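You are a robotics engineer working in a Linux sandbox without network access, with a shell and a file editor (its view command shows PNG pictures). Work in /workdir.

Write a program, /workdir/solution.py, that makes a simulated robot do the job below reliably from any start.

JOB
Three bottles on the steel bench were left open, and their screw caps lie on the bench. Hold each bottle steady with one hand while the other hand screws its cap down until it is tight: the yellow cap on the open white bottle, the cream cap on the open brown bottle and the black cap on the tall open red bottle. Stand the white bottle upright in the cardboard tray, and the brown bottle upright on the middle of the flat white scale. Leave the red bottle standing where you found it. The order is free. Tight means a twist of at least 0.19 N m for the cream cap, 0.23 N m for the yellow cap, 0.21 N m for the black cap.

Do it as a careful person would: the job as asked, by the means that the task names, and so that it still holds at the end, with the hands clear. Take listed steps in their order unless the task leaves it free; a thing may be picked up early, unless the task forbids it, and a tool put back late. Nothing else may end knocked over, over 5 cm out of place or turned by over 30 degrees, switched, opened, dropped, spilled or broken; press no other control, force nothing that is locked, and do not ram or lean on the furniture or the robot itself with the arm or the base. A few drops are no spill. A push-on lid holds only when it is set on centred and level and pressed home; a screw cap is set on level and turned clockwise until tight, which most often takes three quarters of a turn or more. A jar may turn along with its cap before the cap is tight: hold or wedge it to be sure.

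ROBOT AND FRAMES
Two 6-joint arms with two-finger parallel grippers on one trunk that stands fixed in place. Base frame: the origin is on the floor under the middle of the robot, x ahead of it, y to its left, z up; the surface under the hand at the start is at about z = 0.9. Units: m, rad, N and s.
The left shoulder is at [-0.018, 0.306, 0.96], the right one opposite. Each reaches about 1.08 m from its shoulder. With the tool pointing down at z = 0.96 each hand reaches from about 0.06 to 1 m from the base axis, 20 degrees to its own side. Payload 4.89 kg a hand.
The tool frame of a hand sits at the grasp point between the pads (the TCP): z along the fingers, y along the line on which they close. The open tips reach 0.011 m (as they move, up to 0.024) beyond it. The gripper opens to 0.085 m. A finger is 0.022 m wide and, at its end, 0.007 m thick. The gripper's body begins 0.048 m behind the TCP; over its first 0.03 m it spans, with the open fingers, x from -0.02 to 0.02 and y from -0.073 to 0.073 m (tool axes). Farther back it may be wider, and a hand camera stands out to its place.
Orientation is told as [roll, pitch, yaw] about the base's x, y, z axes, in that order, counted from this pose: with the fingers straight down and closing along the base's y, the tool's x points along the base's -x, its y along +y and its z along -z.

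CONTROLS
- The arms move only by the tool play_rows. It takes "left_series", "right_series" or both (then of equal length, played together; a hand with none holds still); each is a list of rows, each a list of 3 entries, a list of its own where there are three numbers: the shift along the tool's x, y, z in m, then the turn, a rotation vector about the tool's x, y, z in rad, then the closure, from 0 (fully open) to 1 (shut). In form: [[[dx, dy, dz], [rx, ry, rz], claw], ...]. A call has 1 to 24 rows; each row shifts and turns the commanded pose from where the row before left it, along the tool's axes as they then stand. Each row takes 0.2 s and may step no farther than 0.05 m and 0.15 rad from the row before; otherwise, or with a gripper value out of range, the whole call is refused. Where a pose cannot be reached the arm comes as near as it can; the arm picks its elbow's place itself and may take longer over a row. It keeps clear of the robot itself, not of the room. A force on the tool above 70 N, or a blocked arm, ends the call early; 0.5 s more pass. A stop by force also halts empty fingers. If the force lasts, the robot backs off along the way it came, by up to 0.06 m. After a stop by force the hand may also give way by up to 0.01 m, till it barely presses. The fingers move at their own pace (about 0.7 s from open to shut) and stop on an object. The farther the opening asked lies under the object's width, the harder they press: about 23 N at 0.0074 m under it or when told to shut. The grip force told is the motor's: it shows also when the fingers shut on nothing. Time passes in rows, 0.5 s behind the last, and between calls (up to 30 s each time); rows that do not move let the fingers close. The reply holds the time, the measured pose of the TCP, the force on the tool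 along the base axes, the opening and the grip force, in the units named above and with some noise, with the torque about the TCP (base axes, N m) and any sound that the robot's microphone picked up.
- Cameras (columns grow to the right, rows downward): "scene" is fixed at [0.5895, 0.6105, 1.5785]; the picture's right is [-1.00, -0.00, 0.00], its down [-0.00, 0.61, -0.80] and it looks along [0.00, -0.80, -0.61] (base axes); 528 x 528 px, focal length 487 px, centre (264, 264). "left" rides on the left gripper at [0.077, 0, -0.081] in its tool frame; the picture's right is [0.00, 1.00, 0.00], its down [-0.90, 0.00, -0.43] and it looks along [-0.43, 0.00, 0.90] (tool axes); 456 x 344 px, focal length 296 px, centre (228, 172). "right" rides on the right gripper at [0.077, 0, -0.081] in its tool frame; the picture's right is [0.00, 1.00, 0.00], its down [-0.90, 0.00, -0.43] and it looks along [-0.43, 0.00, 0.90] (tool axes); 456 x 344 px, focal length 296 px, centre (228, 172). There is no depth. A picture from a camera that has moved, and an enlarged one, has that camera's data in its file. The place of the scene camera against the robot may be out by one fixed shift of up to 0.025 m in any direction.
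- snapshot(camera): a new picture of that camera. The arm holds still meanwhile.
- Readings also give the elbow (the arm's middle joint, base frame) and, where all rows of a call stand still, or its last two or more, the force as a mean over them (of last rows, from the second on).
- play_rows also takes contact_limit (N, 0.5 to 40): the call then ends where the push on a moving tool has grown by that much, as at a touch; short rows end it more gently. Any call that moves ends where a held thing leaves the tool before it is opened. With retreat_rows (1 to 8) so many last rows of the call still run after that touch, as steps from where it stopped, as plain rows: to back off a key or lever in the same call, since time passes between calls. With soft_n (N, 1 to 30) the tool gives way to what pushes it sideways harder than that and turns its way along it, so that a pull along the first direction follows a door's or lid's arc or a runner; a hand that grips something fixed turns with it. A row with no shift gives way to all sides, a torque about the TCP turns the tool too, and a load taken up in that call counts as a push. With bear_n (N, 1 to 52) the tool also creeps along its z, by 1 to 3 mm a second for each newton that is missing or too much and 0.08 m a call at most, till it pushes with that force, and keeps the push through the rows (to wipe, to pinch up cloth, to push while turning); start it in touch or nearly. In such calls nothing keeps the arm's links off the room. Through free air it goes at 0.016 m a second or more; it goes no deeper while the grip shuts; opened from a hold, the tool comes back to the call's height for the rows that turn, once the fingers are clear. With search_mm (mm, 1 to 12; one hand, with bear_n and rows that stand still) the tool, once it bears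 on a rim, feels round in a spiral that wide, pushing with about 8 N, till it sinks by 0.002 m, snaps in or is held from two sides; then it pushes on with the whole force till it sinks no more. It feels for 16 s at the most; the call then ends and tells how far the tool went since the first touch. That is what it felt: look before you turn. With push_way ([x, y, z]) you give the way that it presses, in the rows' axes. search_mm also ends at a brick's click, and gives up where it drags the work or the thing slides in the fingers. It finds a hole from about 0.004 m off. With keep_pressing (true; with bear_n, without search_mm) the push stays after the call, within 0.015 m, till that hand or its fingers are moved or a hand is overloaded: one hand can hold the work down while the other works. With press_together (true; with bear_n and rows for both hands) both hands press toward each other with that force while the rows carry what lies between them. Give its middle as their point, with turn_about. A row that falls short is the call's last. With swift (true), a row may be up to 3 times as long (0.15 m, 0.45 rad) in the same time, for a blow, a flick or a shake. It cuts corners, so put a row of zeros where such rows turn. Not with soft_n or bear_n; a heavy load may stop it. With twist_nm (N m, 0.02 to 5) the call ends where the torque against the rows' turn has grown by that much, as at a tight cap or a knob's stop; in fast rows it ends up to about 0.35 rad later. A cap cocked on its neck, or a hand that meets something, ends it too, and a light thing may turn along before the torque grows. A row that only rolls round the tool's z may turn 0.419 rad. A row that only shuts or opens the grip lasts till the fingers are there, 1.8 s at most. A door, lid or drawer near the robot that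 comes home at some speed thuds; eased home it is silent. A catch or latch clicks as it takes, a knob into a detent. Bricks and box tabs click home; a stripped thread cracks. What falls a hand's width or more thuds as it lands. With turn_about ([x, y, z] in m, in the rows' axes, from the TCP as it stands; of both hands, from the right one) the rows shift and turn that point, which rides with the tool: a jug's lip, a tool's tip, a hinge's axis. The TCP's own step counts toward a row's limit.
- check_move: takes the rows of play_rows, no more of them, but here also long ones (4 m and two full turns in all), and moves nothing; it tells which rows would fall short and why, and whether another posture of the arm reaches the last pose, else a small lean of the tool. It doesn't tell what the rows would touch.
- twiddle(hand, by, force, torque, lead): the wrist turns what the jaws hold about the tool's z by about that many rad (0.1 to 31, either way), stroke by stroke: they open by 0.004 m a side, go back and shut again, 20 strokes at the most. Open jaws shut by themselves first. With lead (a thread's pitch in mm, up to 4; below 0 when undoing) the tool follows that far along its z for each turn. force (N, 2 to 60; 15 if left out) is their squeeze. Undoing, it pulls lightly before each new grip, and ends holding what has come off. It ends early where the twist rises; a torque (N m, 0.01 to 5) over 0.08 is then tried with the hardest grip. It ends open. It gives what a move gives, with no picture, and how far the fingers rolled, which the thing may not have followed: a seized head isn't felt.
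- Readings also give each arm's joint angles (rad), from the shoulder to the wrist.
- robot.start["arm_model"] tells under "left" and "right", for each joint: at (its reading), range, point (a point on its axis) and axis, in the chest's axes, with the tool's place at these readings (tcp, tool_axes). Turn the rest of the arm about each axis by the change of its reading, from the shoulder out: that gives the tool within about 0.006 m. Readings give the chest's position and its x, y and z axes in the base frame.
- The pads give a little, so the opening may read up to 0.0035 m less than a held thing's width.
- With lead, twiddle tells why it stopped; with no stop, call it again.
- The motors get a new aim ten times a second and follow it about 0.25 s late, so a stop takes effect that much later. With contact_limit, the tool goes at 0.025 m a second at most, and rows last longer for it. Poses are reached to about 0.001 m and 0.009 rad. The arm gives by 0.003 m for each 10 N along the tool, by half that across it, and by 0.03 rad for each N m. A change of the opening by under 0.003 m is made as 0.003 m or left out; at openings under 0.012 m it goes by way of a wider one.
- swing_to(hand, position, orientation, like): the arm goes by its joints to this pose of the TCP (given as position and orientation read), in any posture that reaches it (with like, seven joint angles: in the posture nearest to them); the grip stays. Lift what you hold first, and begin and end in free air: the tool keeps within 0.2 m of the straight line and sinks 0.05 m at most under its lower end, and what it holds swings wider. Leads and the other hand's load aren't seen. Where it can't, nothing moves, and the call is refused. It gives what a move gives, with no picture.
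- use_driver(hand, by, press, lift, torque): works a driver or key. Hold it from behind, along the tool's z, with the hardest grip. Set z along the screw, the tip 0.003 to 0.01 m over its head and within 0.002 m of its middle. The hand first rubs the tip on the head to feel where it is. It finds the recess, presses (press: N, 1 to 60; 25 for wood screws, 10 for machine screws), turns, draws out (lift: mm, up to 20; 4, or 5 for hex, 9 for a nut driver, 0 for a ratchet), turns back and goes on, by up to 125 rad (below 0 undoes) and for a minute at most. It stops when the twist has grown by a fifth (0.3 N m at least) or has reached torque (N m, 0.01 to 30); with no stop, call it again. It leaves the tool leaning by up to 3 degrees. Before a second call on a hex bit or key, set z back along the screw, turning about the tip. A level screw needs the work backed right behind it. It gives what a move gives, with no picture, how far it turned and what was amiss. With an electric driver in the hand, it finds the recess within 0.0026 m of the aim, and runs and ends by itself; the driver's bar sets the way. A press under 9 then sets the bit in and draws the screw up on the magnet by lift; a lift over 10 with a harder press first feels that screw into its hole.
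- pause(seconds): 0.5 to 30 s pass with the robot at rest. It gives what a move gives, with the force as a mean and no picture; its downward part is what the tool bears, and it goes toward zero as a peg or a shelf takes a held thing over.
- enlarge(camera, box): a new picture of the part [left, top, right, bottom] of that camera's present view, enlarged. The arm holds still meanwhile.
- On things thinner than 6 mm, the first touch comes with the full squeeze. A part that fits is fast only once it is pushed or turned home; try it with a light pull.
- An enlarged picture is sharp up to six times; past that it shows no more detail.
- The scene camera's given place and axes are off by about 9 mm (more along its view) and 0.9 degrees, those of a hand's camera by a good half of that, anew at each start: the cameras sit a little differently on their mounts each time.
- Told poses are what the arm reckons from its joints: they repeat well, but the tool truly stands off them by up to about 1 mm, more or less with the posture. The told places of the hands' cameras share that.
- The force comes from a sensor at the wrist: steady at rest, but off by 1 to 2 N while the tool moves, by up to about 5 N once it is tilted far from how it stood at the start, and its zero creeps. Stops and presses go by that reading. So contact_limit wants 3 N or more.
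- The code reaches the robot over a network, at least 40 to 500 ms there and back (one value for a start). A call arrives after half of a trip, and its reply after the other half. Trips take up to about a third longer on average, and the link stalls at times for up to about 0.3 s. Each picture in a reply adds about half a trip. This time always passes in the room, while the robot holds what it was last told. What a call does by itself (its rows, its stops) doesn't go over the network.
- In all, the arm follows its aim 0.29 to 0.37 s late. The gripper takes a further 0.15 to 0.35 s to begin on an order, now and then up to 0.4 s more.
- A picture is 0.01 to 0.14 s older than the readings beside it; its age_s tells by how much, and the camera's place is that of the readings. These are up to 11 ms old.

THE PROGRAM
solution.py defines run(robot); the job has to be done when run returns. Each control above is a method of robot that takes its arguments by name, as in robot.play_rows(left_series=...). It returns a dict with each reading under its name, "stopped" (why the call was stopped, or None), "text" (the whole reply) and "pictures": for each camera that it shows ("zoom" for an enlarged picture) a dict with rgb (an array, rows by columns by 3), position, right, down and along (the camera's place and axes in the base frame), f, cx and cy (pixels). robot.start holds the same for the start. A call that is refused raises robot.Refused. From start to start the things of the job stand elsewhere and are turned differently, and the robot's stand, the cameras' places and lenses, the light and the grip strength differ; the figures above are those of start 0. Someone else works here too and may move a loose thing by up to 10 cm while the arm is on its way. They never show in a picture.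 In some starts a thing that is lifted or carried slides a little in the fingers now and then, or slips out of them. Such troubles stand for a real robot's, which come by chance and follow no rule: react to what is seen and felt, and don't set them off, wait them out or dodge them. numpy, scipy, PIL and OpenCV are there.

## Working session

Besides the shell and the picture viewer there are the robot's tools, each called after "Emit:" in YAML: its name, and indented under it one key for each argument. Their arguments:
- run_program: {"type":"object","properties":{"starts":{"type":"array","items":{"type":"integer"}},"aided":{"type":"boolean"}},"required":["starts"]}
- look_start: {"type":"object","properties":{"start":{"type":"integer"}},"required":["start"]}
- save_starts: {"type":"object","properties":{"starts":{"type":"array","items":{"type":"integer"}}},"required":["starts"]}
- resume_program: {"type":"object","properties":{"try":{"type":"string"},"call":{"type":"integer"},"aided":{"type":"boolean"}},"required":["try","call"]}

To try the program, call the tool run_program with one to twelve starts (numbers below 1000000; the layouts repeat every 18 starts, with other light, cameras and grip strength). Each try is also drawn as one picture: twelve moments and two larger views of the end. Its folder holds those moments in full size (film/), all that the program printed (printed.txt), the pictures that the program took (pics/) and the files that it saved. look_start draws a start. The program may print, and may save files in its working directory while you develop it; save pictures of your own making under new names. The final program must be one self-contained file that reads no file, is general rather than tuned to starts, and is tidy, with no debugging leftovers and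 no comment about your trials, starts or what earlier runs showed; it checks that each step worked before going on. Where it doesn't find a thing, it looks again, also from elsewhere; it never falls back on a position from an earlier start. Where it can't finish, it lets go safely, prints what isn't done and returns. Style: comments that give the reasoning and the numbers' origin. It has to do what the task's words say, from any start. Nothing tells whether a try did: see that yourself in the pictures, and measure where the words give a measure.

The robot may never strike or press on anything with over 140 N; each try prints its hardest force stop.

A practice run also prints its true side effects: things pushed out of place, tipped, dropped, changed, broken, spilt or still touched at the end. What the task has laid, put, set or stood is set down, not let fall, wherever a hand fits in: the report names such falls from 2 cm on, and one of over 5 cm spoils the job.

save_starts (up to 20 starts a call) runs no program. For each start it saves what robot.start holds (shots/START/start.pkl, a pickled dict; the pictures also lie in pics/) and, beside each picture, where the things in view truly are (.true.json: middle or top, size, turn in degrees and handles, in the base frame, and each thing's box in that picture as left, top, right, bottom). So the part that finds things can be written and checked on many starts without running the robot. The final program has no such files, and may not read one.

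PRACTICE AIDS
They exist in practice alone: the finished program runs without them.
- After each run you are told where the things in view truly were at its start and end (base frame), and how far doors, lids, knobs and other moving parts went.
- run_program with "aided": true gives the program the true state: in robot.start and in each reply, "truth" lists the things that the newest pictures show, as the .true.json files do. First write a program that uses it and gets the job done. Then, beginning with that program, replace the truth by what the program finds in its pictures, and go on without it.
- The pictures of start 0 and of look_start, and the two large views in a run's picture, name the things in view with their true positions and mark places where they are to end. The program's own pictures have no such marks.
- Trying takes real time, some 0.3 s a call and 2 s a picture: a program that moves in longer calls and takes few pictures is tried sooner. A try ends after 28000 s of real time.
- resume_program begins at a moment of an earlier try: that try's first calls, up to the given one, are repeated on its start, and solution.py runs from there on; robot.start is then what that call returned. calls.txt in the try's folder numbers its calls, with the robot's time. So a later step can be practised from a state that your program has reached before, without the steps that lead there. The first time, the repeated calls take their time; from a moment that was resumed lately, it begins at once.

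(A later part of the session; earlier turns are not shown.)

```bash
cd /workdir && cat dev/p3_motion.py dev/p3b_eyes_aided.py
```

```text
class Setback(Exception):
    """A step did not work out, so the job has to look again and plan anew."""


def sample(path, step, turn):
    poses = [np.asarray(path[0], float)]
    for a, b in itertools.pairwise(np.asarray(path, float)):
        count = max(np.linalg.norm(b[:3] - a[:3]) / step, np.linalg.norm(b[3:] - a[3:]) / turn, 1)
        poses.extend(np.linspace(a, b, int(np.ceil(count)) + 1)[1:])
    return np.array(poses)


def shifted(pose, up=0.0, back=0.0):
    return pose + [*(-back * heading(pose[3])), up, 0, 0]


class Hand:
    def __init__(self, name, start):
        self.name = name
        self.linkage = Linkage(start["arm_model"][name], np.array(start["chest position"]))
        self.claw = 0.0
        self.load = np.zeros((0, 4))
        self.holds = None
        self.mount = np.zeros(6)
        self.calibrated = False
        self.read(start)

    def read(self, reply):
        position = np.array(reply[f"{self.name}_position"])
        self.axes = Rotation.from_euler("xyz", reply[f"{self.name}_orientation"]).as_matrix() @ FINGERS_DOWN
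        _, y, z = self.axes.T
        pan = self.linkage.pan((position - self.linkage.tool * z)[:2])[0]
        yaw = pan + wrap(np.arctan2(-y[0], y[1]) - pan)
        self.pose = np.array([*position, yaw, np.arctan2(z[:2] @ heading(yaw), -z[2])])
        self.width = reply[f"{self.name}_gripper_width"]
        self.force = np.array(reply.get(f"{self.name}_mean force", reply[f"{self.name}_ft_force"]))
        self.twist = reply[f"{self.name}_moment"][2]

    def shape(self, width=None):
        return np.vstack([hand_balls(self.width if width is None else width), self.load])

    def facing(self, xy):
        return float(self.linkage.pan(xy[:2])[0])


class Rig:
    TIGHTEST = 0.005
    ROOMY = 0.045

    def __init__(self, robot):
        self.robot = robot
        self.hands = [Hand(name, robot.start) for name in ("left", "right")]
        self.places = {}

    def other(self, hand):
        return self.hands[1 - self.hands.index(hand)]

    def call(self, control, **options):
        try:
            reply = getattr(self.robot, control)(**options)
        except self.robot.Refused as refusal:
            raise Setback(f"{control} was refused: {refusal}") from refusal
        if "left_position" in reply:
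            for hand in self.hands:
                hand.read(reply)
        return reply

    def play(self, hand, rows, **options):
        for first in range(0, len(rows), 24):
            reply = self.call("play_rows", **{f"{hand.name}_series": rows[first:first + 24]}, **options)
            if reply["stopped"]:
                break
        return reply["stopped"]

    def move(self, hand, *path, step=0.04, turn=0.14, **options):
        poses = sample([hand.pose, *path], step, turn)
        axes = frames(poses)
        axes[0] = hand.axes
        rows = [[(a.T @ (q[:3] - p[:3])).tolist(), Rotation.from_matrix(a.T @ b).as_rotvec().tolist(), hand.claw]
                for p, q, a, b in zip(poses, poses[1:], axes, axes[1:])]
        stopped = self.play(hand, rows, **options)
        miss = np.abs(hand.pose - poses[-1])
        if not options and (miss[:3].max() > 0.006 or miss[3:].max() > 0.05):
            raise Setback(f"the {hand.name} hand fell short ({stopped})")
        return stopped

    def settle(self, hand, pose):
        for _ in range(3):
            self.move(hand, pose, step=0.02)
            if np.linalg.norm((hand.pose - pose) * (1, 1, 1, 0, 0.1)) < 0.0007:
                break

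    def jaws(self, hand, width):
        hand.claw = float(np.clip(1 - width / OPEN, 0, 1))
        self.play(hand, [[[0, 0, 0], [0, 0, 0], hand.claw]])

    def solids(self, ignore=()):
        held = [hand.holds for hand in self.hands if hand.holds in CAPS]
        return [solid for name, place in self.places.items() if name not in (*ignore, *held)
                for solid in prisms(name, place)]

    def room(self, hand, poses, shape=None, ignore=(), partner=None):
        shape = hand.shape() if shape is None else shape
        poses = np.asarray(poses, float)
        centres, radii, slack = hand.linkage.balls(poses.reshape(-1, 5), shape)
        gaps = distance(centres, self.solids(ignore)) - radii
        bulky = len(radii) - len(shape) + BULKY
        gaps[:, :bulky] = np.minimum(gaps, centres[..., 2] - radii - BENCH + 0.012)[:, :bulky]
        if "scale" in self.places:
            gaps = np.minimum(gaps, self.back_limit() - centres[..., 0] - radii)
        if partner is None:
            other = self.other(hand)
            partner = other.linkage.balls(other.pose, other.shape())
        if len(partner):
            for ball, radius in zip(partner[0][0], partner[1]):
                gaps = np.minimum(gaps, cdist(centres.reshape(-1, 3), [ball]).reshape(gaps.shape) - radii - radius)
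        return np.minimum(gaps.min(1), 2 * slack).reshape(poses.shape[:-1])

    def back_limit(self):
        return max(place[0] for place in self.places.values()) + 0.09

    def cost(self, hand, path, **options):
        poses = sample(path, 0.025, 0.15)
        room = self.room(hand, poses, **options)
        if room.min() < min(self.TIGHTEST, room[0] - 0.001):
            return np.inf
        steps = np.linalg.norm(np.diff(poses, axis=0) * (1, 1, 1, 0.15, 0.15), axis=1)
        return float(steps @ (1 + 40 * np.maximum(0, 1 - room[1:] / self.ROOMY) ** 2))

    def travel(self, hand, goal, **options):
        start, goal = hand.pose, np.asarray(goal, float)
        paths = [[start, goal]]
        for high, inward in itertools.product((0.0, 1.17, 1.23, 1.29, 1.36), (0.0, 0.15, 0.3)):
            first, last = start.copy(), goal.copy()
            first[2] = last[2] = max(high, start[2], goal[2])
            ends = [np.append(p[:2] + inward * (hand.linkage.base[:2] - p[:2]), p[2:]) for p in (first, last)]
            middle = (ends[0] + ends[1]) / 2
            paths += [[start, *ends, goal], [start, first, middle, last, goal],
                      [start, first, ends[1], goal], [start, ends[0], last, goal]]
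        costs = [self.cost(hand, path, **options) for path in paths]
        if min(costs) == np.inf:
            raise Setback(f"the {hand.name} hand has no clear way")
        self.move(hand, *paths[int(np.argmin(costs))][1:])

    def park(self, hand):
        side = np.sign(hand.linkage.base[1])
        rest = np.array([0.38, side * 0.42, 1.3, 0.0, 0.0])
        if np.abs(hand.pose - rest).max() > 0.02:
            self.travel(hand, rest)


import pickle
LOG = []
def log(*a):
    print(*[np.round(x, 3).tolist() if isinstance(x, (np.ndarray, float)) else (x[:70] if isinstance(x, str) else x) for x in a])
NAMES={'fabric whitener bottle':'white','pine disinfectant bottle':'brown','red floor cleaner bottle':'red','display tray':'tray','kitchen scale pan':'scale','black cap':'black','cream cap':'cream','yellow cap':'yellow'}
class Eyes(Rig):
    def __init__(self, robot):
        super().__init__(robot)
        self.truth = {}; self.raw = {}; self.count = 0
        self.take(robot.start)
        for hand in self.hands:
            self.keep(hand, robot.start["pictures"][hand.name], "start")

    def take(self, reply):
        for th in reply.get("truth", []):
            if th["name"] in NAMES:
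                n = NAMES[th["name"]]; p = th.get("centre", th.get("top"))
                foot = th["foot_top_z"][0] - BENCH if "foot_top_z" in th else 0.0
                new = np.array([p[0], p[1], np.radians(th["yaw"]) + (np.pi / 2 if n == "scale" else 0), foot])
                if n in self.truth and np.linalg.norm(new[:2] - self.truth[n][:2]) > 0.008 and n not in [h.holds for h in self.hands]:
                    log("TRUTH MOVED", n, self.truth[n], new, th.get("tilt"), "hands", self.hands[0].pose, self.hands[1].pose)
                self.truth[n] = new; self.raw[n] = th

    def call(self, control, **options):
        reply = super().call(control, **options)
        self.take(reply)
        odd = [k for k in reply if not k.startswith(("left", "right", "chest", "text", "truth", "pict", "stopped", "time", "taken", "the left", "the right")) and "times;" not in k]
        if odd or (reply.get("stopped") and "contact_limit" not in options and "bear_n" not in options):
            log("ODD", control, reply.get("time_s"), str(reply.get("stopped"))[:200].split("\n"), {k: reply[k] for k in odd})
        return reply

    def keep(self, hand, pic, tag):
        self.count += 1
        cv2.imwrite(f"v{self.count:03d}.png", np.ascontiguousarray(pic["rgb"][:, :, ::-1]))
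        LOG.append(dict(n=self.count, tag=tag, cam=hand.name, pic={k: v for k, v in pic.items() if k != "rgb"}, truth=dict(self.truth), raw=dict(self.raw),
                        hands={h.name: dict(pose=h.pose, axes=h.axes, width=h.width, holds=h.holds, load=h.load) for h in self.hands}))
        pickle.dump(LOG, open("views.pkl", "wb"))

    def glance(self, hand, tag="glance"):
        pic = self.call("snapshot", camera=hand.name)["pictures"][hand.name]
        self.keep(hand, pic, tag)
        if hand.holds and hand.holds in self.raw:
            th = self.raw[hand.holds]
            log("  held", hand.holds, "rel", (np.array(th["centre"]) - hand.pose[:3]) * 1e3, "tilt", th.get("tilt"), "w", hand.width)
        return pic

    def sight(self, poses, point, ignore):
        eyes = poses[:, :3] + frames(poses) @ CAMERA
        return distance(np.linspace(eyes, np.broadcast_to(point, eyes.shape), 8), self.solids(ignore)).min(0)

    def vantage(self, hand, xy, aside=0.0):
        way = xy[:2] - hand.linkage.base[:2]
        far, bearing = np.linalg.norm(way), np.arctan2(way[1], way[0]) + aside
        off = max(0.15, far - 0.62)
        lean = max(0.0, np.arctan2(off + 0.07, 0.5) - 0.45)
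        return np.array([*(xy[:2] - off * heading(bearing)), 1.33, bearing, lean])

    def watch(self, hand, name):
        try:
            self.travel(hand, self.vantage(hand, self.places[name]))
        except Setback as s:
            log("no vantage", str(s))
        self.glance(hand, "watch " + name)

    def survey(self):
        for hand, pose in zip(self.hands, ([0.56, 0.2, 1.34, -0.15, 0], [0.6, -0.24, 1.34, 0.1, 0])):
            self.travel(hand, np.array(pose, float))
            self.glance(hand, "survey")
        if len(self.truth) < 8:
            self.call("snapshot", camera="scene")
        for n, p in self.truth.items():
            if n not in [BOTTLES[b].cap for b in self.tight]:
                self.places[n] = p
        log("survey", {k: np.round(v, 3).tolist() for k, v in self.places.items()})

    def calibrate(self, hand, name):
        if hand.calibrated:
            return
        top = mouth(name, self.places[name])
        for turn, up in ((-1.57, HOVER), (1.57, HOVER), (0, HOVER)):
            self.travel(hand, np.array([*top[:2], top[2] + up, hand.facing(top) + turn, 0]))
            self.pinpoint(hand, name, "calib")
        hand.calibrated = True

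    def pinpoint(self, hand, name, tag="pin"):
        pic = self.glance(hand, f"{tag} {name}")
        self.places[name] = self.truth[name].copy()
        if name in CAPS:
            self.places[name][3] = 0
        return self.places[name]
```

```bash
cd /workdir && cat dev/p4_job.py; cat dev/mk.sh; cat dev/fake.py
```

```text
HOLD_LEAN = np.radians(65)
HOVER = 0.075
CAP_BELOW = 0.0275


def hold_pose(name, place, yaw):
    height, behind = (0.135, 0.028) if name == "red" else (0.09, 0.003)
    return np.array([*(place[:2] - behind * heading(yaw)), BENCH + place[3] + height, yaw, HOLD_LEAN])


def pinch_pose(xy, z, yaw, lean):
    pose = np.array([*xy[:2], z + 0.01 * np.sin(lean), yaw, lean])
    pose[:3] -= 0.0185 * frames(pose)[:, 2]
    return pose


def cap_pose(place, yaw, lean=0.0):
    return pinch_pose(place, BENCH + place[3] + 0.009, yaw, lean)


def mouth(name, place):
    return np.array([*place[:2], BENCH + place[3] + BOTTLES[name].height])


def withdrawn(pose, by):
    return pose - [*(by * frames(pose)[:, 2]), 0, 0]


def load_balls(name, place, pose):
    if name in CAPS:
        balls = np.array([[0, 0, CAPS[name].height / 2, CAPS[name].radius]])
    else:
        a, b = BOTTLES[name].half
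        along = {-(a - b), a - b}
        balls = [(u, 0, h, b) for u in along for h in np.arange(b, BOTTLES[name].height - b, 0.03)]
        balls += [(u + (b - 0.008) * np.cos(t), (b - 0.008) * np.sin(t), 0.008, 0.008)
                  for u in along for t in np.arange(8) * np.pi / 4]
        balls = np.array(balls)
    centres = Rotation.from_euler("z", place[2]).apply(balls[:, :3]) + [*place[:2], BENCH + place[3]]
    return np.column_stack([(centres - pose[:3]) @ frames(pose), balls[:, 3]])


Grip = namedtuple("Grip", "height lean width")


class Job(Eyes):
    def __init__(self, robot):
        super().__init__(robot)
        self.tight = set()
        self.home = None
        self.random = np.random.default_rng(0)

    # ---- caps on the bench

    def cap_grips(self, hand, cap, place, lean, partner=None):
        yaws = hand.facing(place) + np.radians(np.arange(-150, 151, 10))
        grips = np.array([cap_pose(place, yaw, lean) for yaw in yaws])
        ways = np.array([[withdrawn(grip, by) for by in (0, 0.03, 0.06, 0.09, 0.15)] for grip in grips])
        room = self.room(hand, ways, hand_balls(2 * CAPS[cap].radius + 0.02), [cap], partner).min(1)
        sight = self.sight(ways[:, 2], [*place[:2], BENCH + place[3] + CAPS[cap].height], [cap])
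        score = np.minimum(np.minimum(room, sight), 0.03) - 0.002 * np.abs(yaws)
        best = score.argmax()
        return grips[best], min(room[best], sight[best])

    def pick_cap(self, hand, cap, lean):
        diameter = 2 * CAPS[cap].radius
        self.jaws(hand, diameter + 0.02)
        for _ in range(5):
            place = self.places[cap]
            grip, room = self.cap_grips(hand, cap, place, lean)
            if room < self.TIGHTEST:
                raise Setback(f"there is no room to take the {cap} cap")
            self.travel(hand, withdrawn(grip, 0.06))
            if np.linalg.norm(self.pinpoint(hand, cap)[:2] - place[:2]) < 0.004:
                break
        else:
            raise Setback(f"the {cap} cap is not seen twice in one place")
        grip = cap_pose(self.places[cap], *grip[3:])
        self.settle(hand, withdrawn(grip, 0.035))
        if self.move(hand, grip, step=0.005, contact_limit=8):
            raise Setback(f"the fingers met something beside the {cap} cap")
        self.jaws(hand, 0)
        if abs(hand.width - diameter) > 0.003:
            raise Setback(f"the fingers did not close on the {cap} cap")
        hand.holds, hand.load = cap, load_balls(cap, self.places[cap], grip)
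        return grip

    def free_spot(self, hand, cap):
        hull = ConvexHull([place[:2] for place in self.places.values()]).equations
        here = self.places[cap]
        for reach in (0.04, 0.06, 0.08, 0.11, 0.14):
            spots = [here + [*(reach * heading(way)), 0, 0] for way in np.radians(np.arange(0, 360, 22.5))]
            spots = [spot for spot in spots if (hull[:, :2] @ spot[:2] + hull[:, 2]).max() < 0.035]
            rooms = [self.cap_grips(hand, cap, spot, 0.0)[1] for spot in spots]
            if spots and max(rooms) > 0.02:
                return spots[int(np.argmax(rooms))]
        raise Setback(f"there is no free spot for the {cap} cap")

    def put_cap(self, hand, spot, yaw, lean):
        cap = hand.holds
        down = cap_pose(spot, yaw, lean)
        self.travel(hand, shifted(down, up=0.012))
        self.move(hand, shifted(down, up=-0.002), step=0.003, contact_limit=4)
        self.places[cap] = spot
        self.let_go(hand)

    def fetch_cap(self, hand, cap):
        for _ in range(3):
            if self.cap_grips(hand, cap, self.places[cap], 0.0)[1] >= 0.012:
                grip = self.pick_cap(hand, cap, 0.0)
                self.move(hand, shifted(grip, up=0.05), step=0.02)
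                return
            leans = np.radians((20, 30, 40))
            rooms = [self.cap_grips(hand, cap, self.places[cap], lean)[1] for lean in leans]
            grip = self.pick_cap(hand, cap, leans[int(np.argmax(np.minimum(rooms, 0.02)))])
            self.move(hand, shifted(grip, up=0.012), step=0.01)
            self.put_cap(hand, self.free_spot(hand, cap), *grip[3:])
        raise Setback(f"the {cap} cap cannot be taken from straight above")

    def let_go(self, hand):
        name, hand.holds, hand.load = hand.holds, None, np.zeros((0, 4))
        self.jaws(hand, min(OPEN, hand.width + 0.02))
        if hand.width > 0.07:
            self.move(hand, shifted(hand.pose, up=0.01, back=0.075), step=0.02)
        else:
            self.move(hand, withdrawn(hand.pose, 0.05), step=0.02)

    # ---- holding and screwing

    def hold_options(self, name, place, capper):
        holder = self.other(capper)
        if name == "red":
            yaws = holder.facing(place) + wrap(place[2] + np.array([0, np.pi]) - holder.facing(place))
        else:
            yaws = holder.facing(place) + np.radians(np.arange(-70, 71, 10))
        top = mouth(name, place)
        over = np.array([[*top[:2], top[2] + up, capper.facing(place), 0] for up in (0.01, HOVER)])
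        cap = BOTTLES[name].cap
        reach = self.room(capper, over, hand_balls(0.03), [name, cap], ()).min()
        ways = np.array([[shifted(hold_pose(name, place, yaw), up, back)
                          for up, back in ((0, 0), (0, 0.035), (0, 0.07), (0.08, 0.07))] for yaw in yaws])
        room = self.room(holder, ways, hand_balls(OPEN), [name, cap],
                         capper.linkage.balls(over[0], hand_balls(0.03))).min(1)
        score = np.minimum(room, 0.04) - 0.004 * np.abs(yaws - holder.facing(place) / 2)
        best = score.argmax()
        return min(room[best], reach), yaws[best]

    def plan_hold(self, name, place):
        options = [(*self.hold_options(name, place, capper), capper) for capper in self.hands]
        return max(options, key=lambda option: min(option[0], 0.025)
                   - 0.001 * np.linalg.norm(place[:2] - option[2].linkage.base[:2]))

    def bring_in_reach(self, name):
        here = self.places[name]
        turns = np.radians((0, -20, 20, -40, 40, -65, 65)) if name == "red" else (0.0,)
        shifts = [reach * heading(way) for reach in (0.04, 0.08, 0.13, 0.2)
                  for way in np.radians(np.arange(90, 271, 30))] + [np.zeros(2)]
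        for shift, turn in sorted(itertools.product(shifts, turns),
                                  key=lambda change: np.linalg.norm(change[0]) + 0.05 * abs(change[1])):
            spot = np.array([*(here[:2] + shift), here[2] + turn, 0.0])
            if self.plan_hold(name, spot)[0] >= 0.025 and self.plan_carry(name, spot):
                if name == "red" and self.home is None:
                    self.home = here
                return self.carry(name, spot)
        raise Setback(f"there is no place where both hands reach the {name} bottle")

    def hover(self, capper, name):
        top = mouth(name, self.places[name])
        yaws = capper.facing(top) + np.radians(np.arange(-60, 61, 15))
        poses = np.array([[*top[:2], top[2] + HOVER, yaw, 0] for yaw in yaws])
        room = np.minimum(self.room(capper, poses), self.sight(poses, top, [name]))
        self.travel(capper, poses[(np.minimum(room, 0.03) - 0.003 * np.abs(yaws - yaws.mean())).argmax()])

    def check_cap(self, hand):
        if abs(hand.width - 2 * CAPS[hand.holds].radius) > 0.003:
            cap, hand.holds, hand.load = hand.holds, None, np.zeros((0, 4))
            del self.places[cap]
            raise Setback(f"the {cap} cap has left the fingers")

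    def hold(self, capper, name):
        holder = self.other(capper)
        self.jaws(holder, OPEN)
        for _ in range(5):
            place = self.places[name]
            room, yaw = self.hold_options(name, place, capper)
            if room < 0.01:
                raise Setback(f"the {name} bottle now stands out of reach")
            self.hover(capper, name)
            self.check_cap(capper)
            if np.linalg.norm(self.pinpoint(capper, name)[:2] - place[:2]) > 0.01:
                continue
            place = self.places[name]
            self.travel(holder, shifted(hold_pose(name, place, yaw), back=0.07))
            if np.linalg.norm(self.pinpoint(capper, name)[:2] - place[:2]) < 0.005:
                break
        else:
            raise Setback(f"the {name} bottle is not seen twice in one place")
        self.move(holder, hold_pose(name, self.places[name], yaw), step=0.015)
        self.jaws(holder, 0)
        if abs(holder.width - 2 * BOTTLES[name].half[1]) > 0.006:
            raise Setback(f"the fingers did not close on the {name} bottle")
        holder.holds = name

    def stroke_range(self, capper, name):
        top = mouth(name, self.places[name])
        yaws = capper.facing(top) + np.linspace(-2.8, 2.8, 57)
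        poses = np.array([[*top[:2], top[2] + 0.004 - CAPS[BOTTLES[name].cap].height + CAP_BELOW, yaw, 0]
                          for yaw in yaws])
        room = self.room(capper, poses, hand_balls(0.045), [name, BOTTLES[name].cap])
        for least in (0.015, 0.008, 0.003):
            runs, count = ndimage.label(room > least)
            if count:
                free = yaws[runs == 1 + np.bincount(runs)[1:].argmax()]
                if free[-1] - free[0] > 1.2:
                    return free[-1], free[0]
        raise Setback(f"there is no room to turn the hand over the {name} bottle")

    def seat(self, capper, name, yaw):
        top = mouth(name, self.places[name])
        self.move(capper, np.array([*top[:2], top[2] + HOVER, yaw, 0]))
        self.check_cap(capper)
        top = mouth(name, self.pinpoint(capper, name))
        rim = np.array([*top[:2], top[2] + CAP_BELOW, yaw, 0])
        depth = CAPS[capper.holds].height - 0.009
        self.settle(capper, shifted(rim, up=0.012))
        touched = self.move(capper, shifted(rim, up=-depth - 0.006), step=0.002, contact_limit=4)
        log("touch", name, touched is not None, (capper.pose - rim) * 1e3, capper.force)
        if capper.pose[2] > rim[2] - depth + 0.003:
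            stopped = self.play(capper, [[[0, 0, 0], [0, 0, 0], 1.0]] * 3, bear_n=8, search_mm=6)
            log("search", stopped, (capper.pose - rim) * 1e3, capper.force)
        if capper.pose[2] > rim[2] - 0.005:
            raise Setback(f"the cap did not go over the neck of the {name} bottle")

    def screw(self, capper, name, first, last):
        cap = CAPS[BOTTLES[name].cap]
        centre, turned, seated = capper.pose[:2], 0.0, capper.pose[2]
        for _ in range(12):
            self.jaws(capper, 2 * cap.radius + 0.014)
            self.move(capper, np.array([*centre, capper.pose[2], first, 0]), turn=0.14)
            zero = capper.twist
            self.jaws(capper, 0)
            count = int(np.ceil((first - last - 0.8) / 0.2))
            stopped = self.play(capper, [[[0, 0, 0], [0, 0, (first - last - 0.8) / count], 1.0]] * count,
                                bear_n=5, twist_nm=0.1)
            turned += first - capper.pose[3]
            log("stroke", turned, (capper.pose[2] - seated) * 1e3, capper.twist - zero, capper.force, stopped)
            if stopped:
                twists = []
                while capper.pose[3] > last and (not twists or twists[-1] < cap.tight + 0.1):
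                    self.play(capper, [[[0, 0, 0], [0, 0, 0.05], 1.0]] + [[[0, 0, 0], [0, 0, 0], 1.0]] * 2)
                    twists.append(capper.twist - zero)
                    turned += 0.05
                log("twists", np.round(twists, 2), turned, (capper.pose[2] - seated) * 1e3)
                if max(twists) >= cap.tight + 0.05:
                    return
        raise Setback(f"the cap of the {name} bottle did not get tight")

    def cap_bottle(self, name):
        cap = BOTTLES[name].cap
        if self.plan_hold(name, self.places[name])[0] < 0.012:
            self.bring_in_reach(name)
        _, _, capper = self.plan_hold(name, self.places[name])
        holder = self.other(capper)
        self.park(holder)
        self.calibrate(capper, name)
        self.fetch_cap(capper, cap)
        self.hold(capper, name)
        first, last = self.stroke_range(capper, name)
        self.seat(capper, name, first)
        self.screw(capper, name, first, last)
        self.tight.add(name)
        del self.places[cap]
        self.let_go(capper)
        self.let_go(holder)

    # ---- carrying

    def carry_grips(self, name):
        bottle = BOTTLES[name]
        top = 2 * (CAPS[bottle.cap].radius if name in self.tight else bottle.neck)
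        grips = [Grip(bottle.height - 0.007, np.radians(lean), top) for lean in (0, 20, 35)]
        if name != "red":
            height = 0.138 if name == "white" else 0.112
            grips = [Grip(height, np.radians(lean), 0.067) for lean in (55, 63)] + grips
        return grips

    def grip_pose(self, grip, place, yaw):
        z = BENCH + place[3] + grip.height
        if grip.width > 0.05:
            return np.array([*(place[:2] - 0.003 * heading(yaw)), z, yaw, grip.lean])
        return pinch_pose(place, z, yaw, grip.lean)

    def stand_off(self, grip, pose):
        return shifted(pose, up=0.01, back=0.075) if grip.width > 0.05 else withdrawn(pose, 0.06)

    def grip_room(self, hand, name, grip, place, yaws, partner):
        poses = np.array([self.grip_pose(grip, place, yaw) for yaw in yaws])
        ways = np.array([np.linspace(pose, self.stand_off(grip, pose), 3) for pose in poses])
        return poses, self.room(hand, ways, hand_balls(min(OPEN, grip.width + 0.02)), [name], partner).min(1)

    def carry_path(self, hand, name, grip, starts, target, shape, partner):
        turn = target[2] - self.places[name][2]
        yaws = hand.facing(target) + np.radians(np.arange(-80, 81, 10))
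        pairs = []
        for start, room in starts:
            ends, rooms = self.grip_room(hand, name, grip, target, [start[3] + wrap(turn)] if name == "red" else yaws,
                                         partner) if name == "red" or not pairs else (ends, rooms)
            pairs += [(start, end, min(room, there)) for end, there in zip(ends, rooms)]
        pairs = sorted((pair for pair in pairs if pair[2] > self.TIGHTEST),
                       key=lambda pair: 0.006 * abs(pair[0][3] - pair[1][3]) - min(pair[2], 0.04))[:24]
        best = (np.inf, None)
        for attempt in range(120 if pairs else 0):
            start, end, room = pairs[attempt % len(pairs)]
            via = (start + end) / 2
            if attempt >= len(pairs):
                via += self.random.normal(size=5) * (0.08, 0.08, 0, 0.3, 0)
            path = np.array([start, via, end])
            low = sample(path, 0.02, 0.15)
            under = max([top for *shape_, top in self.solids([name, *BOTTLES])
                         if distance(low[:, :3] * (1, 1, 0), [(*shape_, top)]).min() < 0.05], default=0.0)
            path[:, 2] = start[2] - self.places[name][3] + max(under, self.places[name][3], target[3]) + 0.014
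            cost = self.cost(hand, path, shape=shape, ignore=[name], partner=partner)
            cost += 6 * max(0, 1 - room / self.ROOMY) ** 2 + 3 * under
            if cost < best[0]:
                best = (cost, [start, *path, end])
        return best

    def plan_carry(self, name, target):
        place, best = self.places[name], (np.inf,)
        for hand, grip in itertools.product(self.hands, self.carry_grips(name)):
            poses, rooms = self.grip_room(hand, name, grip, place,
                                          hand.facing(place) + np.radians(np.arange(-80, 81, 10)), ())
            shape = np.vstack([hand_balls(grip.width), load_balls(name, place, poses[0])])
            cost, path = self.carry_path(hand, name, grip, list(zip(poses, rooms)), target, shape, ())
            cost += 1.0 * (grip.width < 0.05)
            if cost < best[0]:
                best = (cost, hand, grip, path)
        log("carry plan", name, best[0], best[1].name if len(best) > 1 else None, best[2:])
        return best[1:]

    def carry(self, name, target):
        goal = BOTTLES[name].goal if target is None else None

        def aim():
            return self.stand(name) if goal else target

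        for _ in range(4):
            place, spot = self.places[name], aim()
            plan = self.plan_carry(name, spot)
            if not plan:
                raise Setback(f"there is no clear way to carry the {name} bottle")
            hand, grip, path = plan
            watcher = self.other(hand)
            self.park(watcher)
            self.jaws(hand, min(OPEN, grip.width + 0.02))
            self.travel(hand, self.stand_off(grip, path[0]))
            if np.linalg.norm(self.pinpoint(hand, name)[:2] - place[:2]) < 0.008:
                break
        else:
            raise Setback(f"the {name} bottle is not seen twice in one place")
        start = self.grip_pose(grip, self.places[name], path[0][3])
        self.move(hand, start, step=0.015)
        empty = hand.force[2]
        self.jaws(hand, 0)
        if abs(hand.width - grip.width) > 0.006:
            raise Setback(f"the fingers did not close on the {name} bottle")
        hand.holds, hand.load = name, load_balls(name, self.places[name], start)
        self.move(hand, path[1], step=0.01)
        log("lifted", name, hand.force[2] - empty, hand.width)
        self.glance(hand)
        self.move(hand, path[2], step=0.02, turn=0.1)
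        log("via", name, hand.force[2] - empty, hand.width)
        self.glance(hand)
        self.move(hand, path[3], step=0.02, turn=0.1)
        log("over", name, hand.force[2] - empty, hand.width)
        self.glance(hand)
        if goal:
            self.watch(watcher, goal)
        touched = self.move(hand, shifted(path[4], up=-0.006), step=0.004, contact_limit=5)
        log("down", name, touched is not None, (hand.pose - path[4]) * 1e3, hand.force[2] - empty)
        self.places[name] = spot
        self.let_go(hand)

    def stand(self, name):
        goal = BOTTLES[name].goal
        return np.array([*self.places[goal][:2], 0.0, TRAY_FLOOR if goal == "tray" else SCALE_TOP])

    # ---- the whole job

    def recover(self):
        for hand in sorted(self.hands, key=lambda hand: hand.holds not in CAPS):
            if hand.holds in CAPS:
                self.move(hand, shifted(hand.pose, up=0.03))
                spot = self.places[hand.holds]
                self.put_cap(hand, spot, self.cap_grips(hand, hand.holds, spot, 0.0)[0][3], 0.0)
            else:
                self.let_go(hand)
        for hand in self.hands:
            self.park(hand)

    def work(self):
        self.survey()
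        for name in BOTTLES:
            for _ in range(3):
                try:
                    if name not in self.tight:
                        self.cap_bottle(name)
                    if BOTTLES[name].goal:
                        self.carry(name, None)
                    elif self.home is not None:
                        self.carry(name, self.home)
                    break
                except Setback as setback:
                    print("setback:", setback)
                    self.glance(self.hands[0]); self.glance(self.hands[1])
                    self.recover()
                    self.survey()
        for hand in self.hands:
            self.park(hand)
        self.survey()


def run(robot):
    Job(robot).work()
#!/bin/bash
cd /workdir; cat dev/p1_geom.py dev/p3_motion.py dev/p3b_eyes_aided.py dev/p4_job.py > solution.py; python3 -c "import ast;ast.parse(open('solution.py').read())"
"""kinematic stand-in: moves exactly, for catching planner errors offline"""
import sys,pickle,time,numpy as np,importlib.util,os
sys.path.insert(0,'/workdir/dev'); from layouts import *
from scipy.spatial.transform import Rotation as Rot
spec=importlib.util.spec_from_file_location('sol','/workdir/solution.py'); S=importlib.util.module_from_spec(spec); spec.loader.exec_module(S)
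class Fake:
    class Refused(Exception): pass
    def __init__(s,i):
        s.start=pickle.load(open(f'/workdir/shots/{i}/start.pkl','rb')); s.st={k:v for k,v in s.start.items() if k.startswith(('left','right'))}; s.n=0
    def snapshot(s,camera): return dict(stopped=None,pictures=s.start['pictures'])
    def play_rows(s,left_series=None,right_series=None,**o):
        h='left' if left_series else 'right'; rows=left_series or right_series; s.n+=1
        assert len(rows)<=24
        p=np.array(s.st[h+'_position']); R=Rot.from_euler('xyz',s.st[h+'_orientation']).as_matrix()@S.FINGERS_DOWN
        for d,r,c in rows:
            assert np.linalg.norm(d)<=0.05 and (np.linalg.norm(r)<=0.15 or (np.hypot(r[0],r[1])==0 and abs(r[2])<0.419)),(d,r)
            p=p+R@d; R=R@Rot.from_rotvec(r).as_matrix()
        s.st[h+'_position']=list(p); s.st[h+'_orientation']=list(Rot.from_matrix(R@S.FINGERS_DOWN).as_euler('xyz'))
        w=0.085*(1-c)
        if c==1:
            lean=np.arccos(-R[2,2]); near=min(s.job.places,key=lambda n: np.linalg.norm(s.job.places[n][:2]-p[:2])+(9 if n in('tray','scale') else 0))
            w=(0.037 if near=='black' else 0.03) if lean<0.8 else (0.058 if near=='red' else 0.066)
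            if s.st[h+'_gripper_width']<0.04: w=s.st[h+'_gripper_width']
            elif near=='red' and lean<0.8: w=0.037 if p[2]>1.15 and (s.job.tight>={'red'} or s.job.other(s.job.hands[h=='right']).holds) else 0.03
        s.st[h+'_gripper_width']=w
        stop=None
        if 'twist_nm' in o: stop='twist'; s.st[h+'_moment']=[0,0,0.5]
        if c<1: s.st[h+'_moment']=[0,0,0]
        return dict(s.st,stopped=stop)
if __name__=='__main__':
  os.chdir('/tmp')
  for i in map(int,sys.argv[1:]):
    f=Fake(i); j=S.Job(f); f.job=j; j.truth=layout(i); j.keep=lambda *a:None
    ol=j.let_go
    def lg(h,ol=ol,j=j):
        if h.holds in j.places: j.truth[h.holds]=j.places[h.holds]
        ol(h)
    j.let_go=lg
    S.log=lambda *a: print('   ',a[1],round(a[2],2),a[3],np.round(a[4][0],2) if a[4] else None, np.round([a[4][1][k][3] for k in (0,2,4)],2) if a[4] else None) if a[0]=='carry plan' else (print(a) if a[0]=='no vantage' else None)
    t=time.time(); print('start',i)
    try: j.work()
    except S.Setback as e: print('FAILED',e)
    print('  calls',f.n,'cpu',round(time.time()-t,1),j.tight)
```

View /workdir/start0/pics/000_scene.png

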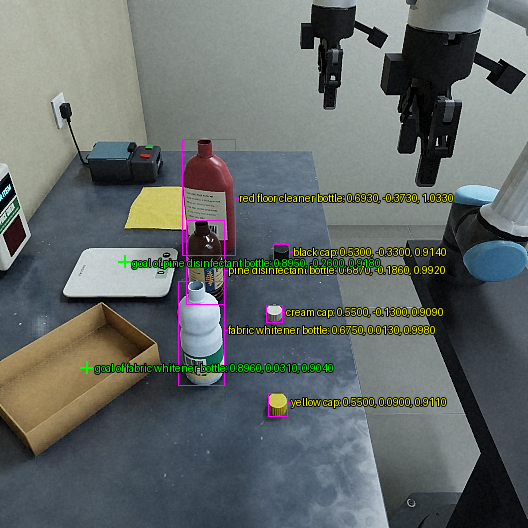

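```bash
cd /workdir && cat dev/layouts.py dev/base.py; ls runs/007_start5 | head -80; cat runs/007_start5/printed.txt | cut -c1-220; cat runs/009_start11/printed.txt | cut -c1-250 | head -70
```

```text
import json,pickle,numpy as np
NAMES={'fabric whitener bottle':'white','pine disinfectant bottle':'brown','red floor cleaner bottle':'red','display tray':'tray','kitchen scale pan':'scale','black cap':'black','cream cap':'cream','yellow cap':'yellow'}
def layout(i):
    i%=18
    t={}
    for c in ['scene','left','right']:
        for th in json.load(open(f'/workdir/shots/{i}/pics/000_{c}.true.json'))['things']:
            if th['name'] in NAMES:
                p=th.get('centre',th.get('top')); t[NAMES[th['name']]]=np.array([p[0],p[1],np.radians(th['yaw'])])
    off={'black':(-0.02,0),'cream':(0,0.2),'yellow':(0,0.42)}
    have=[k for k in off if k in t]
    o=t[have[0]][:2]-off[have[0]] if have else np.array([0.6,-0.28])
    for k in off:
        if k not in t: t[k]=np.array([*(o+off[k]),0])
    t['scale'][2]+=np.pi/2
    return {k:np.append(v,0.) for k,v in t.items()}
import numpy as np, pickle
from scipy.spatial.transform import Rotation as Rot
R0=np.diag([-1.,1.,-1.])
def ori2R(o): return Rot.from_euler('xyz',o).as_matrix()@R0
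def R2ori(R): return Rot.from_matrix(R@R0).as_euler('xyz')
def Rz(a): return Rot.from_rotvec([0,0,a]).as_matrix()
def Ry(a): return Rot.from_rotvec([0,a,0]).as_matrix()
def tool(yaw,lean=0.,spin=0.):
    return Rz(yaw)@Ry(-lean)@Rz(spin)@R0
class B:
    def __init__(s,robot):
        s.r=robot; s.last=robot.start; s.claw={'left':0.,'right':0.}
    def pose(s,h): return np.array(s.last[h+'_position']),ori2R(s.last[h+'_orientation'])
    def rows(s,h,p,R,claw=None,step=0.04,turn=0.12):
        p0,Ra=s.pose(h); p=np.array(p,float)
        rv=Rot.from_matrix(Ra.T@R).as_rotvec()
        n=max(1,int(np.ceil(max(np.linalg.norm(p-p0)/step,np.linalg.norm(rv)/turn))))
        c=s.claw[h] if claw is None else claw
        out=[]
        for i in range(n):
            Ri=Ra@Rot.from_rotvec(rv*i/n).as_matrix()
            out.append([list(map(float,Ri.T@(p-p0)/n)),list(map(float,rv/n)),c])
        return out
    def play(s,h,rows,**k):
        s.claw[h]=rows[-1][2]
        for i in range(0,len(rows),24):
            s.last=s.r.play_rows(**{h+'_series':rows[i:i+24]},**k)
            if s.last['stopped']: print('STOP',h,s.last['stopped']); break
        return s.last
    def move(s,h,p,R,claw=None,step=0.04,turn=0.12,**k):
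        s.play(h,s.rows(h,p,R,claw,step,turn),**k)
        p1,R1=s.pose(h)
        print('move',h,np.round(p,4),'err mm',np.round((p1-p)*1e3,1),'rot',np.round(Rot.from_matrix(R1@R.T).as_rotvec(),3),'F',s.last[h+'_ft_force'],'t',s.last['time_s'])
        return s.last
    def grip(s,h,c,n=1):
        s.play(h,[[[0,0,0],[0,0,0],c]]*n)
        print('grip',h,c,s.last[h+'_gripper_width'],s.last[h+'_finger_force'],'F',s.last[h+'_ft_force'],s.last[h+'_moment'])
def truth(rep):
    t=rep['truth']
    if isinstance(t,dict): t=t['things']
    return {x['name']:x for x in t}
def project(p,X):
    d=np.asarray(X,float)-p['position']
    return np.stack([p['cx']+p['f']*(d@p['right'])/(d@p['along']),p['cy']+p['f']*(d@p['down'])/(d@p['along'])],-1)
CAM=np.array([0.077,0,-0.081])
def zoom(robot,cam,pic,X,half):
    u,v=project(pic,X); 
    return robot.enlarge(camera=cam,box=[float(u-half*1.33),float(v-half),float(u+half*1.33),float(v+half)])['pictures']['zoom']
calls.txt
film
film.png
pics
printed.txt
solution.py
v001.png
v002.png
v003.png
v004.png
v005.png
v006.png
v007.png
v008.png
v009.png
v010.png
v011.png
v012.png
v013.png
v014.png
v015.png
v016.png
v017.png
v018.png
v019.png
v020.png
v021.png
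v022.png
v023.png
v024.png
v025.png
v026.png
v027.png
v028.png
v029.png
v030.png
v031.png
v032.png
v033.png
views.pkl
survey {'white': [0.643, 0.059, 2.007, 0.0], 'brown': [0.569, -0.08, -1.571, 0.0], 'red': [0.569, -0.28, 0.0, 0.0], 'tray': [0.86, 0.103, 2.566, 0.0], 'scale': [0.807, -0.21, 0.0, 0.0], 'yellow': [0.5, 0.14, -1.571, 0.0]
  held yellow rel [-0.5, -2.0, -16.6] tilt 0 w 0.03
  held yellow rel [-0.6, -1.8, -16.6] tilt 0 w 0.03
  held yellow rel [1.8, -0.9, -16.4] tilt 0 w 0.03
touch white True [0.0, 0.2, -0.1, -0.28, 5.0] [-0.1, 0.2, 1.1]
search stopped in row 3 (right hand): it sank and bears again, or is held fro [-2.2, 0.2, -13.2, -2.27, 3.0] [-0.17, -0.31, 6.66]
stroke 4.8 -3.1 0.04 [1.7, -2.9, 3.7] None
stroke 7.545 -6.4 -0.21 [0.8, 0.5, 0.5] stopped in row 16 (right hand): the torque grew by the amount asked; t
twists [0.16, 0.21, 0.26, 0.31, 0.29, 0.34] 7.845 -6.3
carry plan white 2.431 left (Grip(height=0.138, lean=np.float64(1.0995574287564276), width=0.067), [array([ 0.64199808,  0.06182775,  1.038     , -1.23028191,  1.09955743]), array([ 0.64199808,  0.06182775,  1.107     , 
lifted white -5.0 0.066
  held white rel [1.0, -3.5, -37.9] tilt 0 w 0.066
TRUTH MOVED yellow [0.643, 0.058, 0.279, 0.249] [0.704, 0.191, 0.576, 0.249] 0 hands [0.702, 0.194, 1.107, -0.936, 1.1] [0.38, -0.421, 1.3, 0.002, 0.0]
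via white -4.1 0.066
  held white rel [1.2, -3.8, -38.2] tilt 0 w 0.066
TRUTH MOVED yellow [0.703, 0.191, 0.576, 0.249] [0.86, 0.102, 0.593, 0.248] 0 hands [0.858, 0.105, 1.106, -0.917, 1.096] [0.38, -0.421, 1.3, 0.002, 0.0]
over white -3.7 0.066
  held white rel [1.6, -3.3, -38.2] tilt 0 w 0.066
down white True [-0.18, -0.685, -1.3, 0.461, 3.449] -2.5
  held cream rel [-0.8, -0.6, -18.5] tilt 0 w 0.03
  held cream rel [-0.5, -1.6, -18.5] tilt 0 w 0.03
  held cream rel [1.3, -0.7, -18.3] tilt 0 w 0.03
touch brown True [0.0, 0.1, 0.2, -6.255, -5.0] [-0.4, 0.0, 1.3]
search stopped in row 3 (right hand): it sank and bears again, or is held fro [-1.3, 1.7, -10.3, -6.263, 3.0] [-0.44, -1.09, 7.07]
stroke 4.796 -2.7 0.04 [0.3, -2.4, 4.4] None
stroke 7.537 -5.7 -0.17 [-0.1, -0.3, 0.7] stopped in row 16 (right hand): the torque grew by the amount asked; t
twists [0.13, 0.2, 0.22, 0.27, 0.28, 0.28, 0.35] 7.887 -5.9
carry plan brown 0.816 left (Grip(height=0.112, lean=np.float64(1.0995574287564276), width=0.067), [array([ 0.56767208, -0.0783099 ,  1.012     , -1.11225748,  1.09955743]), array([ 0.56767208, -0.0783099 ,  1.081     , 
lifted brown -5.0 0.068
  held brown rel [1.4, -3.3, -18.2] tilt 0 w 0.068
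TRUTH MOVED cream [0.569, -0.082, 0.559, 0.24] [0.739, -0.025, 0.489, 0.24] 1 hands [0.739, -0.021, 1.082, -1.191, 1.096] [0.38, -0.42, 1.3, 0.004, -0.003]
via brown -4.5 0.068
  held brown rel [1.2, -4.1, -19.1] tilt 1 w 0.068
TRUTH MOVED cream [0.739, -0.025, 0.489, 0.24] [0.806, -0.21, 0.593, 0.239] 0 hands [0.805, -0.207, 1.08, -1.087, 1.103] [0.379, -0.42, 1.299, 0.002, -0.003]
over brown -4.5 0.068
  held brown rel [1.4, -3.8, -18.3] tilt 0 w 0.068
down brown True [0.396, -0.255, -0.9, -0.162, -3.545] -2.5
  held black rel [0.8, -1.1, -13.5] tilt 0 w 0.036
  held black rel [-0.1, -0.8, -13.5] tilt 0 w 0.036
  held black rel [0.5, -0.5, -13.0] tilt 0 w 0.036
touch red True [0.0, 0.5, -19.7, 2.988, -1.0] [-0.1, -1.4, 1.1]
stroke 4.802 -2.8 0.03 [-0.4, 0.2, 5.1] None
stroke 7.523 -6.4 -0.18 [0.0, 1.5, 1.1] stopped in row 16 (right hand): the torque grew by the amount asked; t
twists [0.16, 0.23, 0.27, 0.31] 7.723 -6.5
survey {'white': [0.86, 0.101, 2.304, 0.004], 'brown': [0.807, -0.211, -1.553, 0.018], 'red': [0.569, -0.282, -0.017, 0.0], 'tray': [0.86, 0.103, 2.566, 0.0], 'scale': [0.807, -0.21, 0.0, 0.0]}
right 0.45 0.35 -1 None (75, 5, 15)
right 0.45 0.35 1 None (75, 8, 15)
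right 0.45 0.62 -1 None (61, 14, 15)
right 0.45 0.62 1 None (69, 8, 15)
right 0.45 0.96 -1 None (32, 14, 15)
right 0.45 0.96 1 None (62, 8, 15)
right 0.45 1.13 -1 7 ((25, 11, 16), (16, 11, 16), np.float64(-1.25), "row 7: the arm would meet the robot's body; short ")
right 0.45 1.13 1 7 ((60, 8, 15), (59, 8, 15), np.float64(1.47), "row 7: the arm would meet the robot's body; short ")
right 0.75 0.35 -1 20 ((77, 6, 15), (77, 6, 15), np.float64(-2.1), 'row 20: joint 3 at its end ')
right 0.75 0.35 1 23 ((78, 8, 15), (78, 8, 15), np.float64(2.38), 'row 23: joint 3 at its end ')
right 0.75 0.62 -1 18 ((61, 14, 15), (60, 14, 14), np.float64(-1.99), 'row 18: joint 3 at its end ')
right 0.75 0.62 1 21 ((72, 8, 15), (72, 8, 15), np.float64(2.26), 'row 21: joint 3 at its end ')
right 0.75 0.96 -1 18 ((34, 14, 14), (31, 14, 14), np.float64(-2.05), 'row 18: joint 3 at its end ')
right 0.75 0.96 1 20 ((66, 8, 15), (67, 8, 15), np.float64(2.24), 'row 20: joint 3 at its end ')
right 0.75 1.13 -1 9 ((28, 11, 16), (19, 11, 16), np.float64(-1.2), "row 9: the arm would meet the robot's body; short ")
right 0.75 1.13 1 20 ((64, 8, 15), (65, 8, 15), np.float64(2.25), 'row 20: joint 3 at its end ')
left 0.5 0.35 -1 None (75, 8, 15)
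left 0.5 0.35 1 None (75, 5, 15)
left 0.5 0.62 -1 None (69, 8, 15)
left 0.5 0.62 1 None (61, 20, 15)
left 0.5 0.96 -1 None (62, 8, 15)
left 0.5 0.96 1 None (32, 20, 15)
left 0.5 1.13 -1 None (59, 8, 15)
left 0.5 1.13 1 8 ((23, 17, 16), (15, 17, 16), np.float64(1.27), "row 8: the arm would meet the robot's body; short ")
pair 0 None None None 
pair 1.57 None None None 
pair -1.57 None None None 
pair 2.4 None None None 
```

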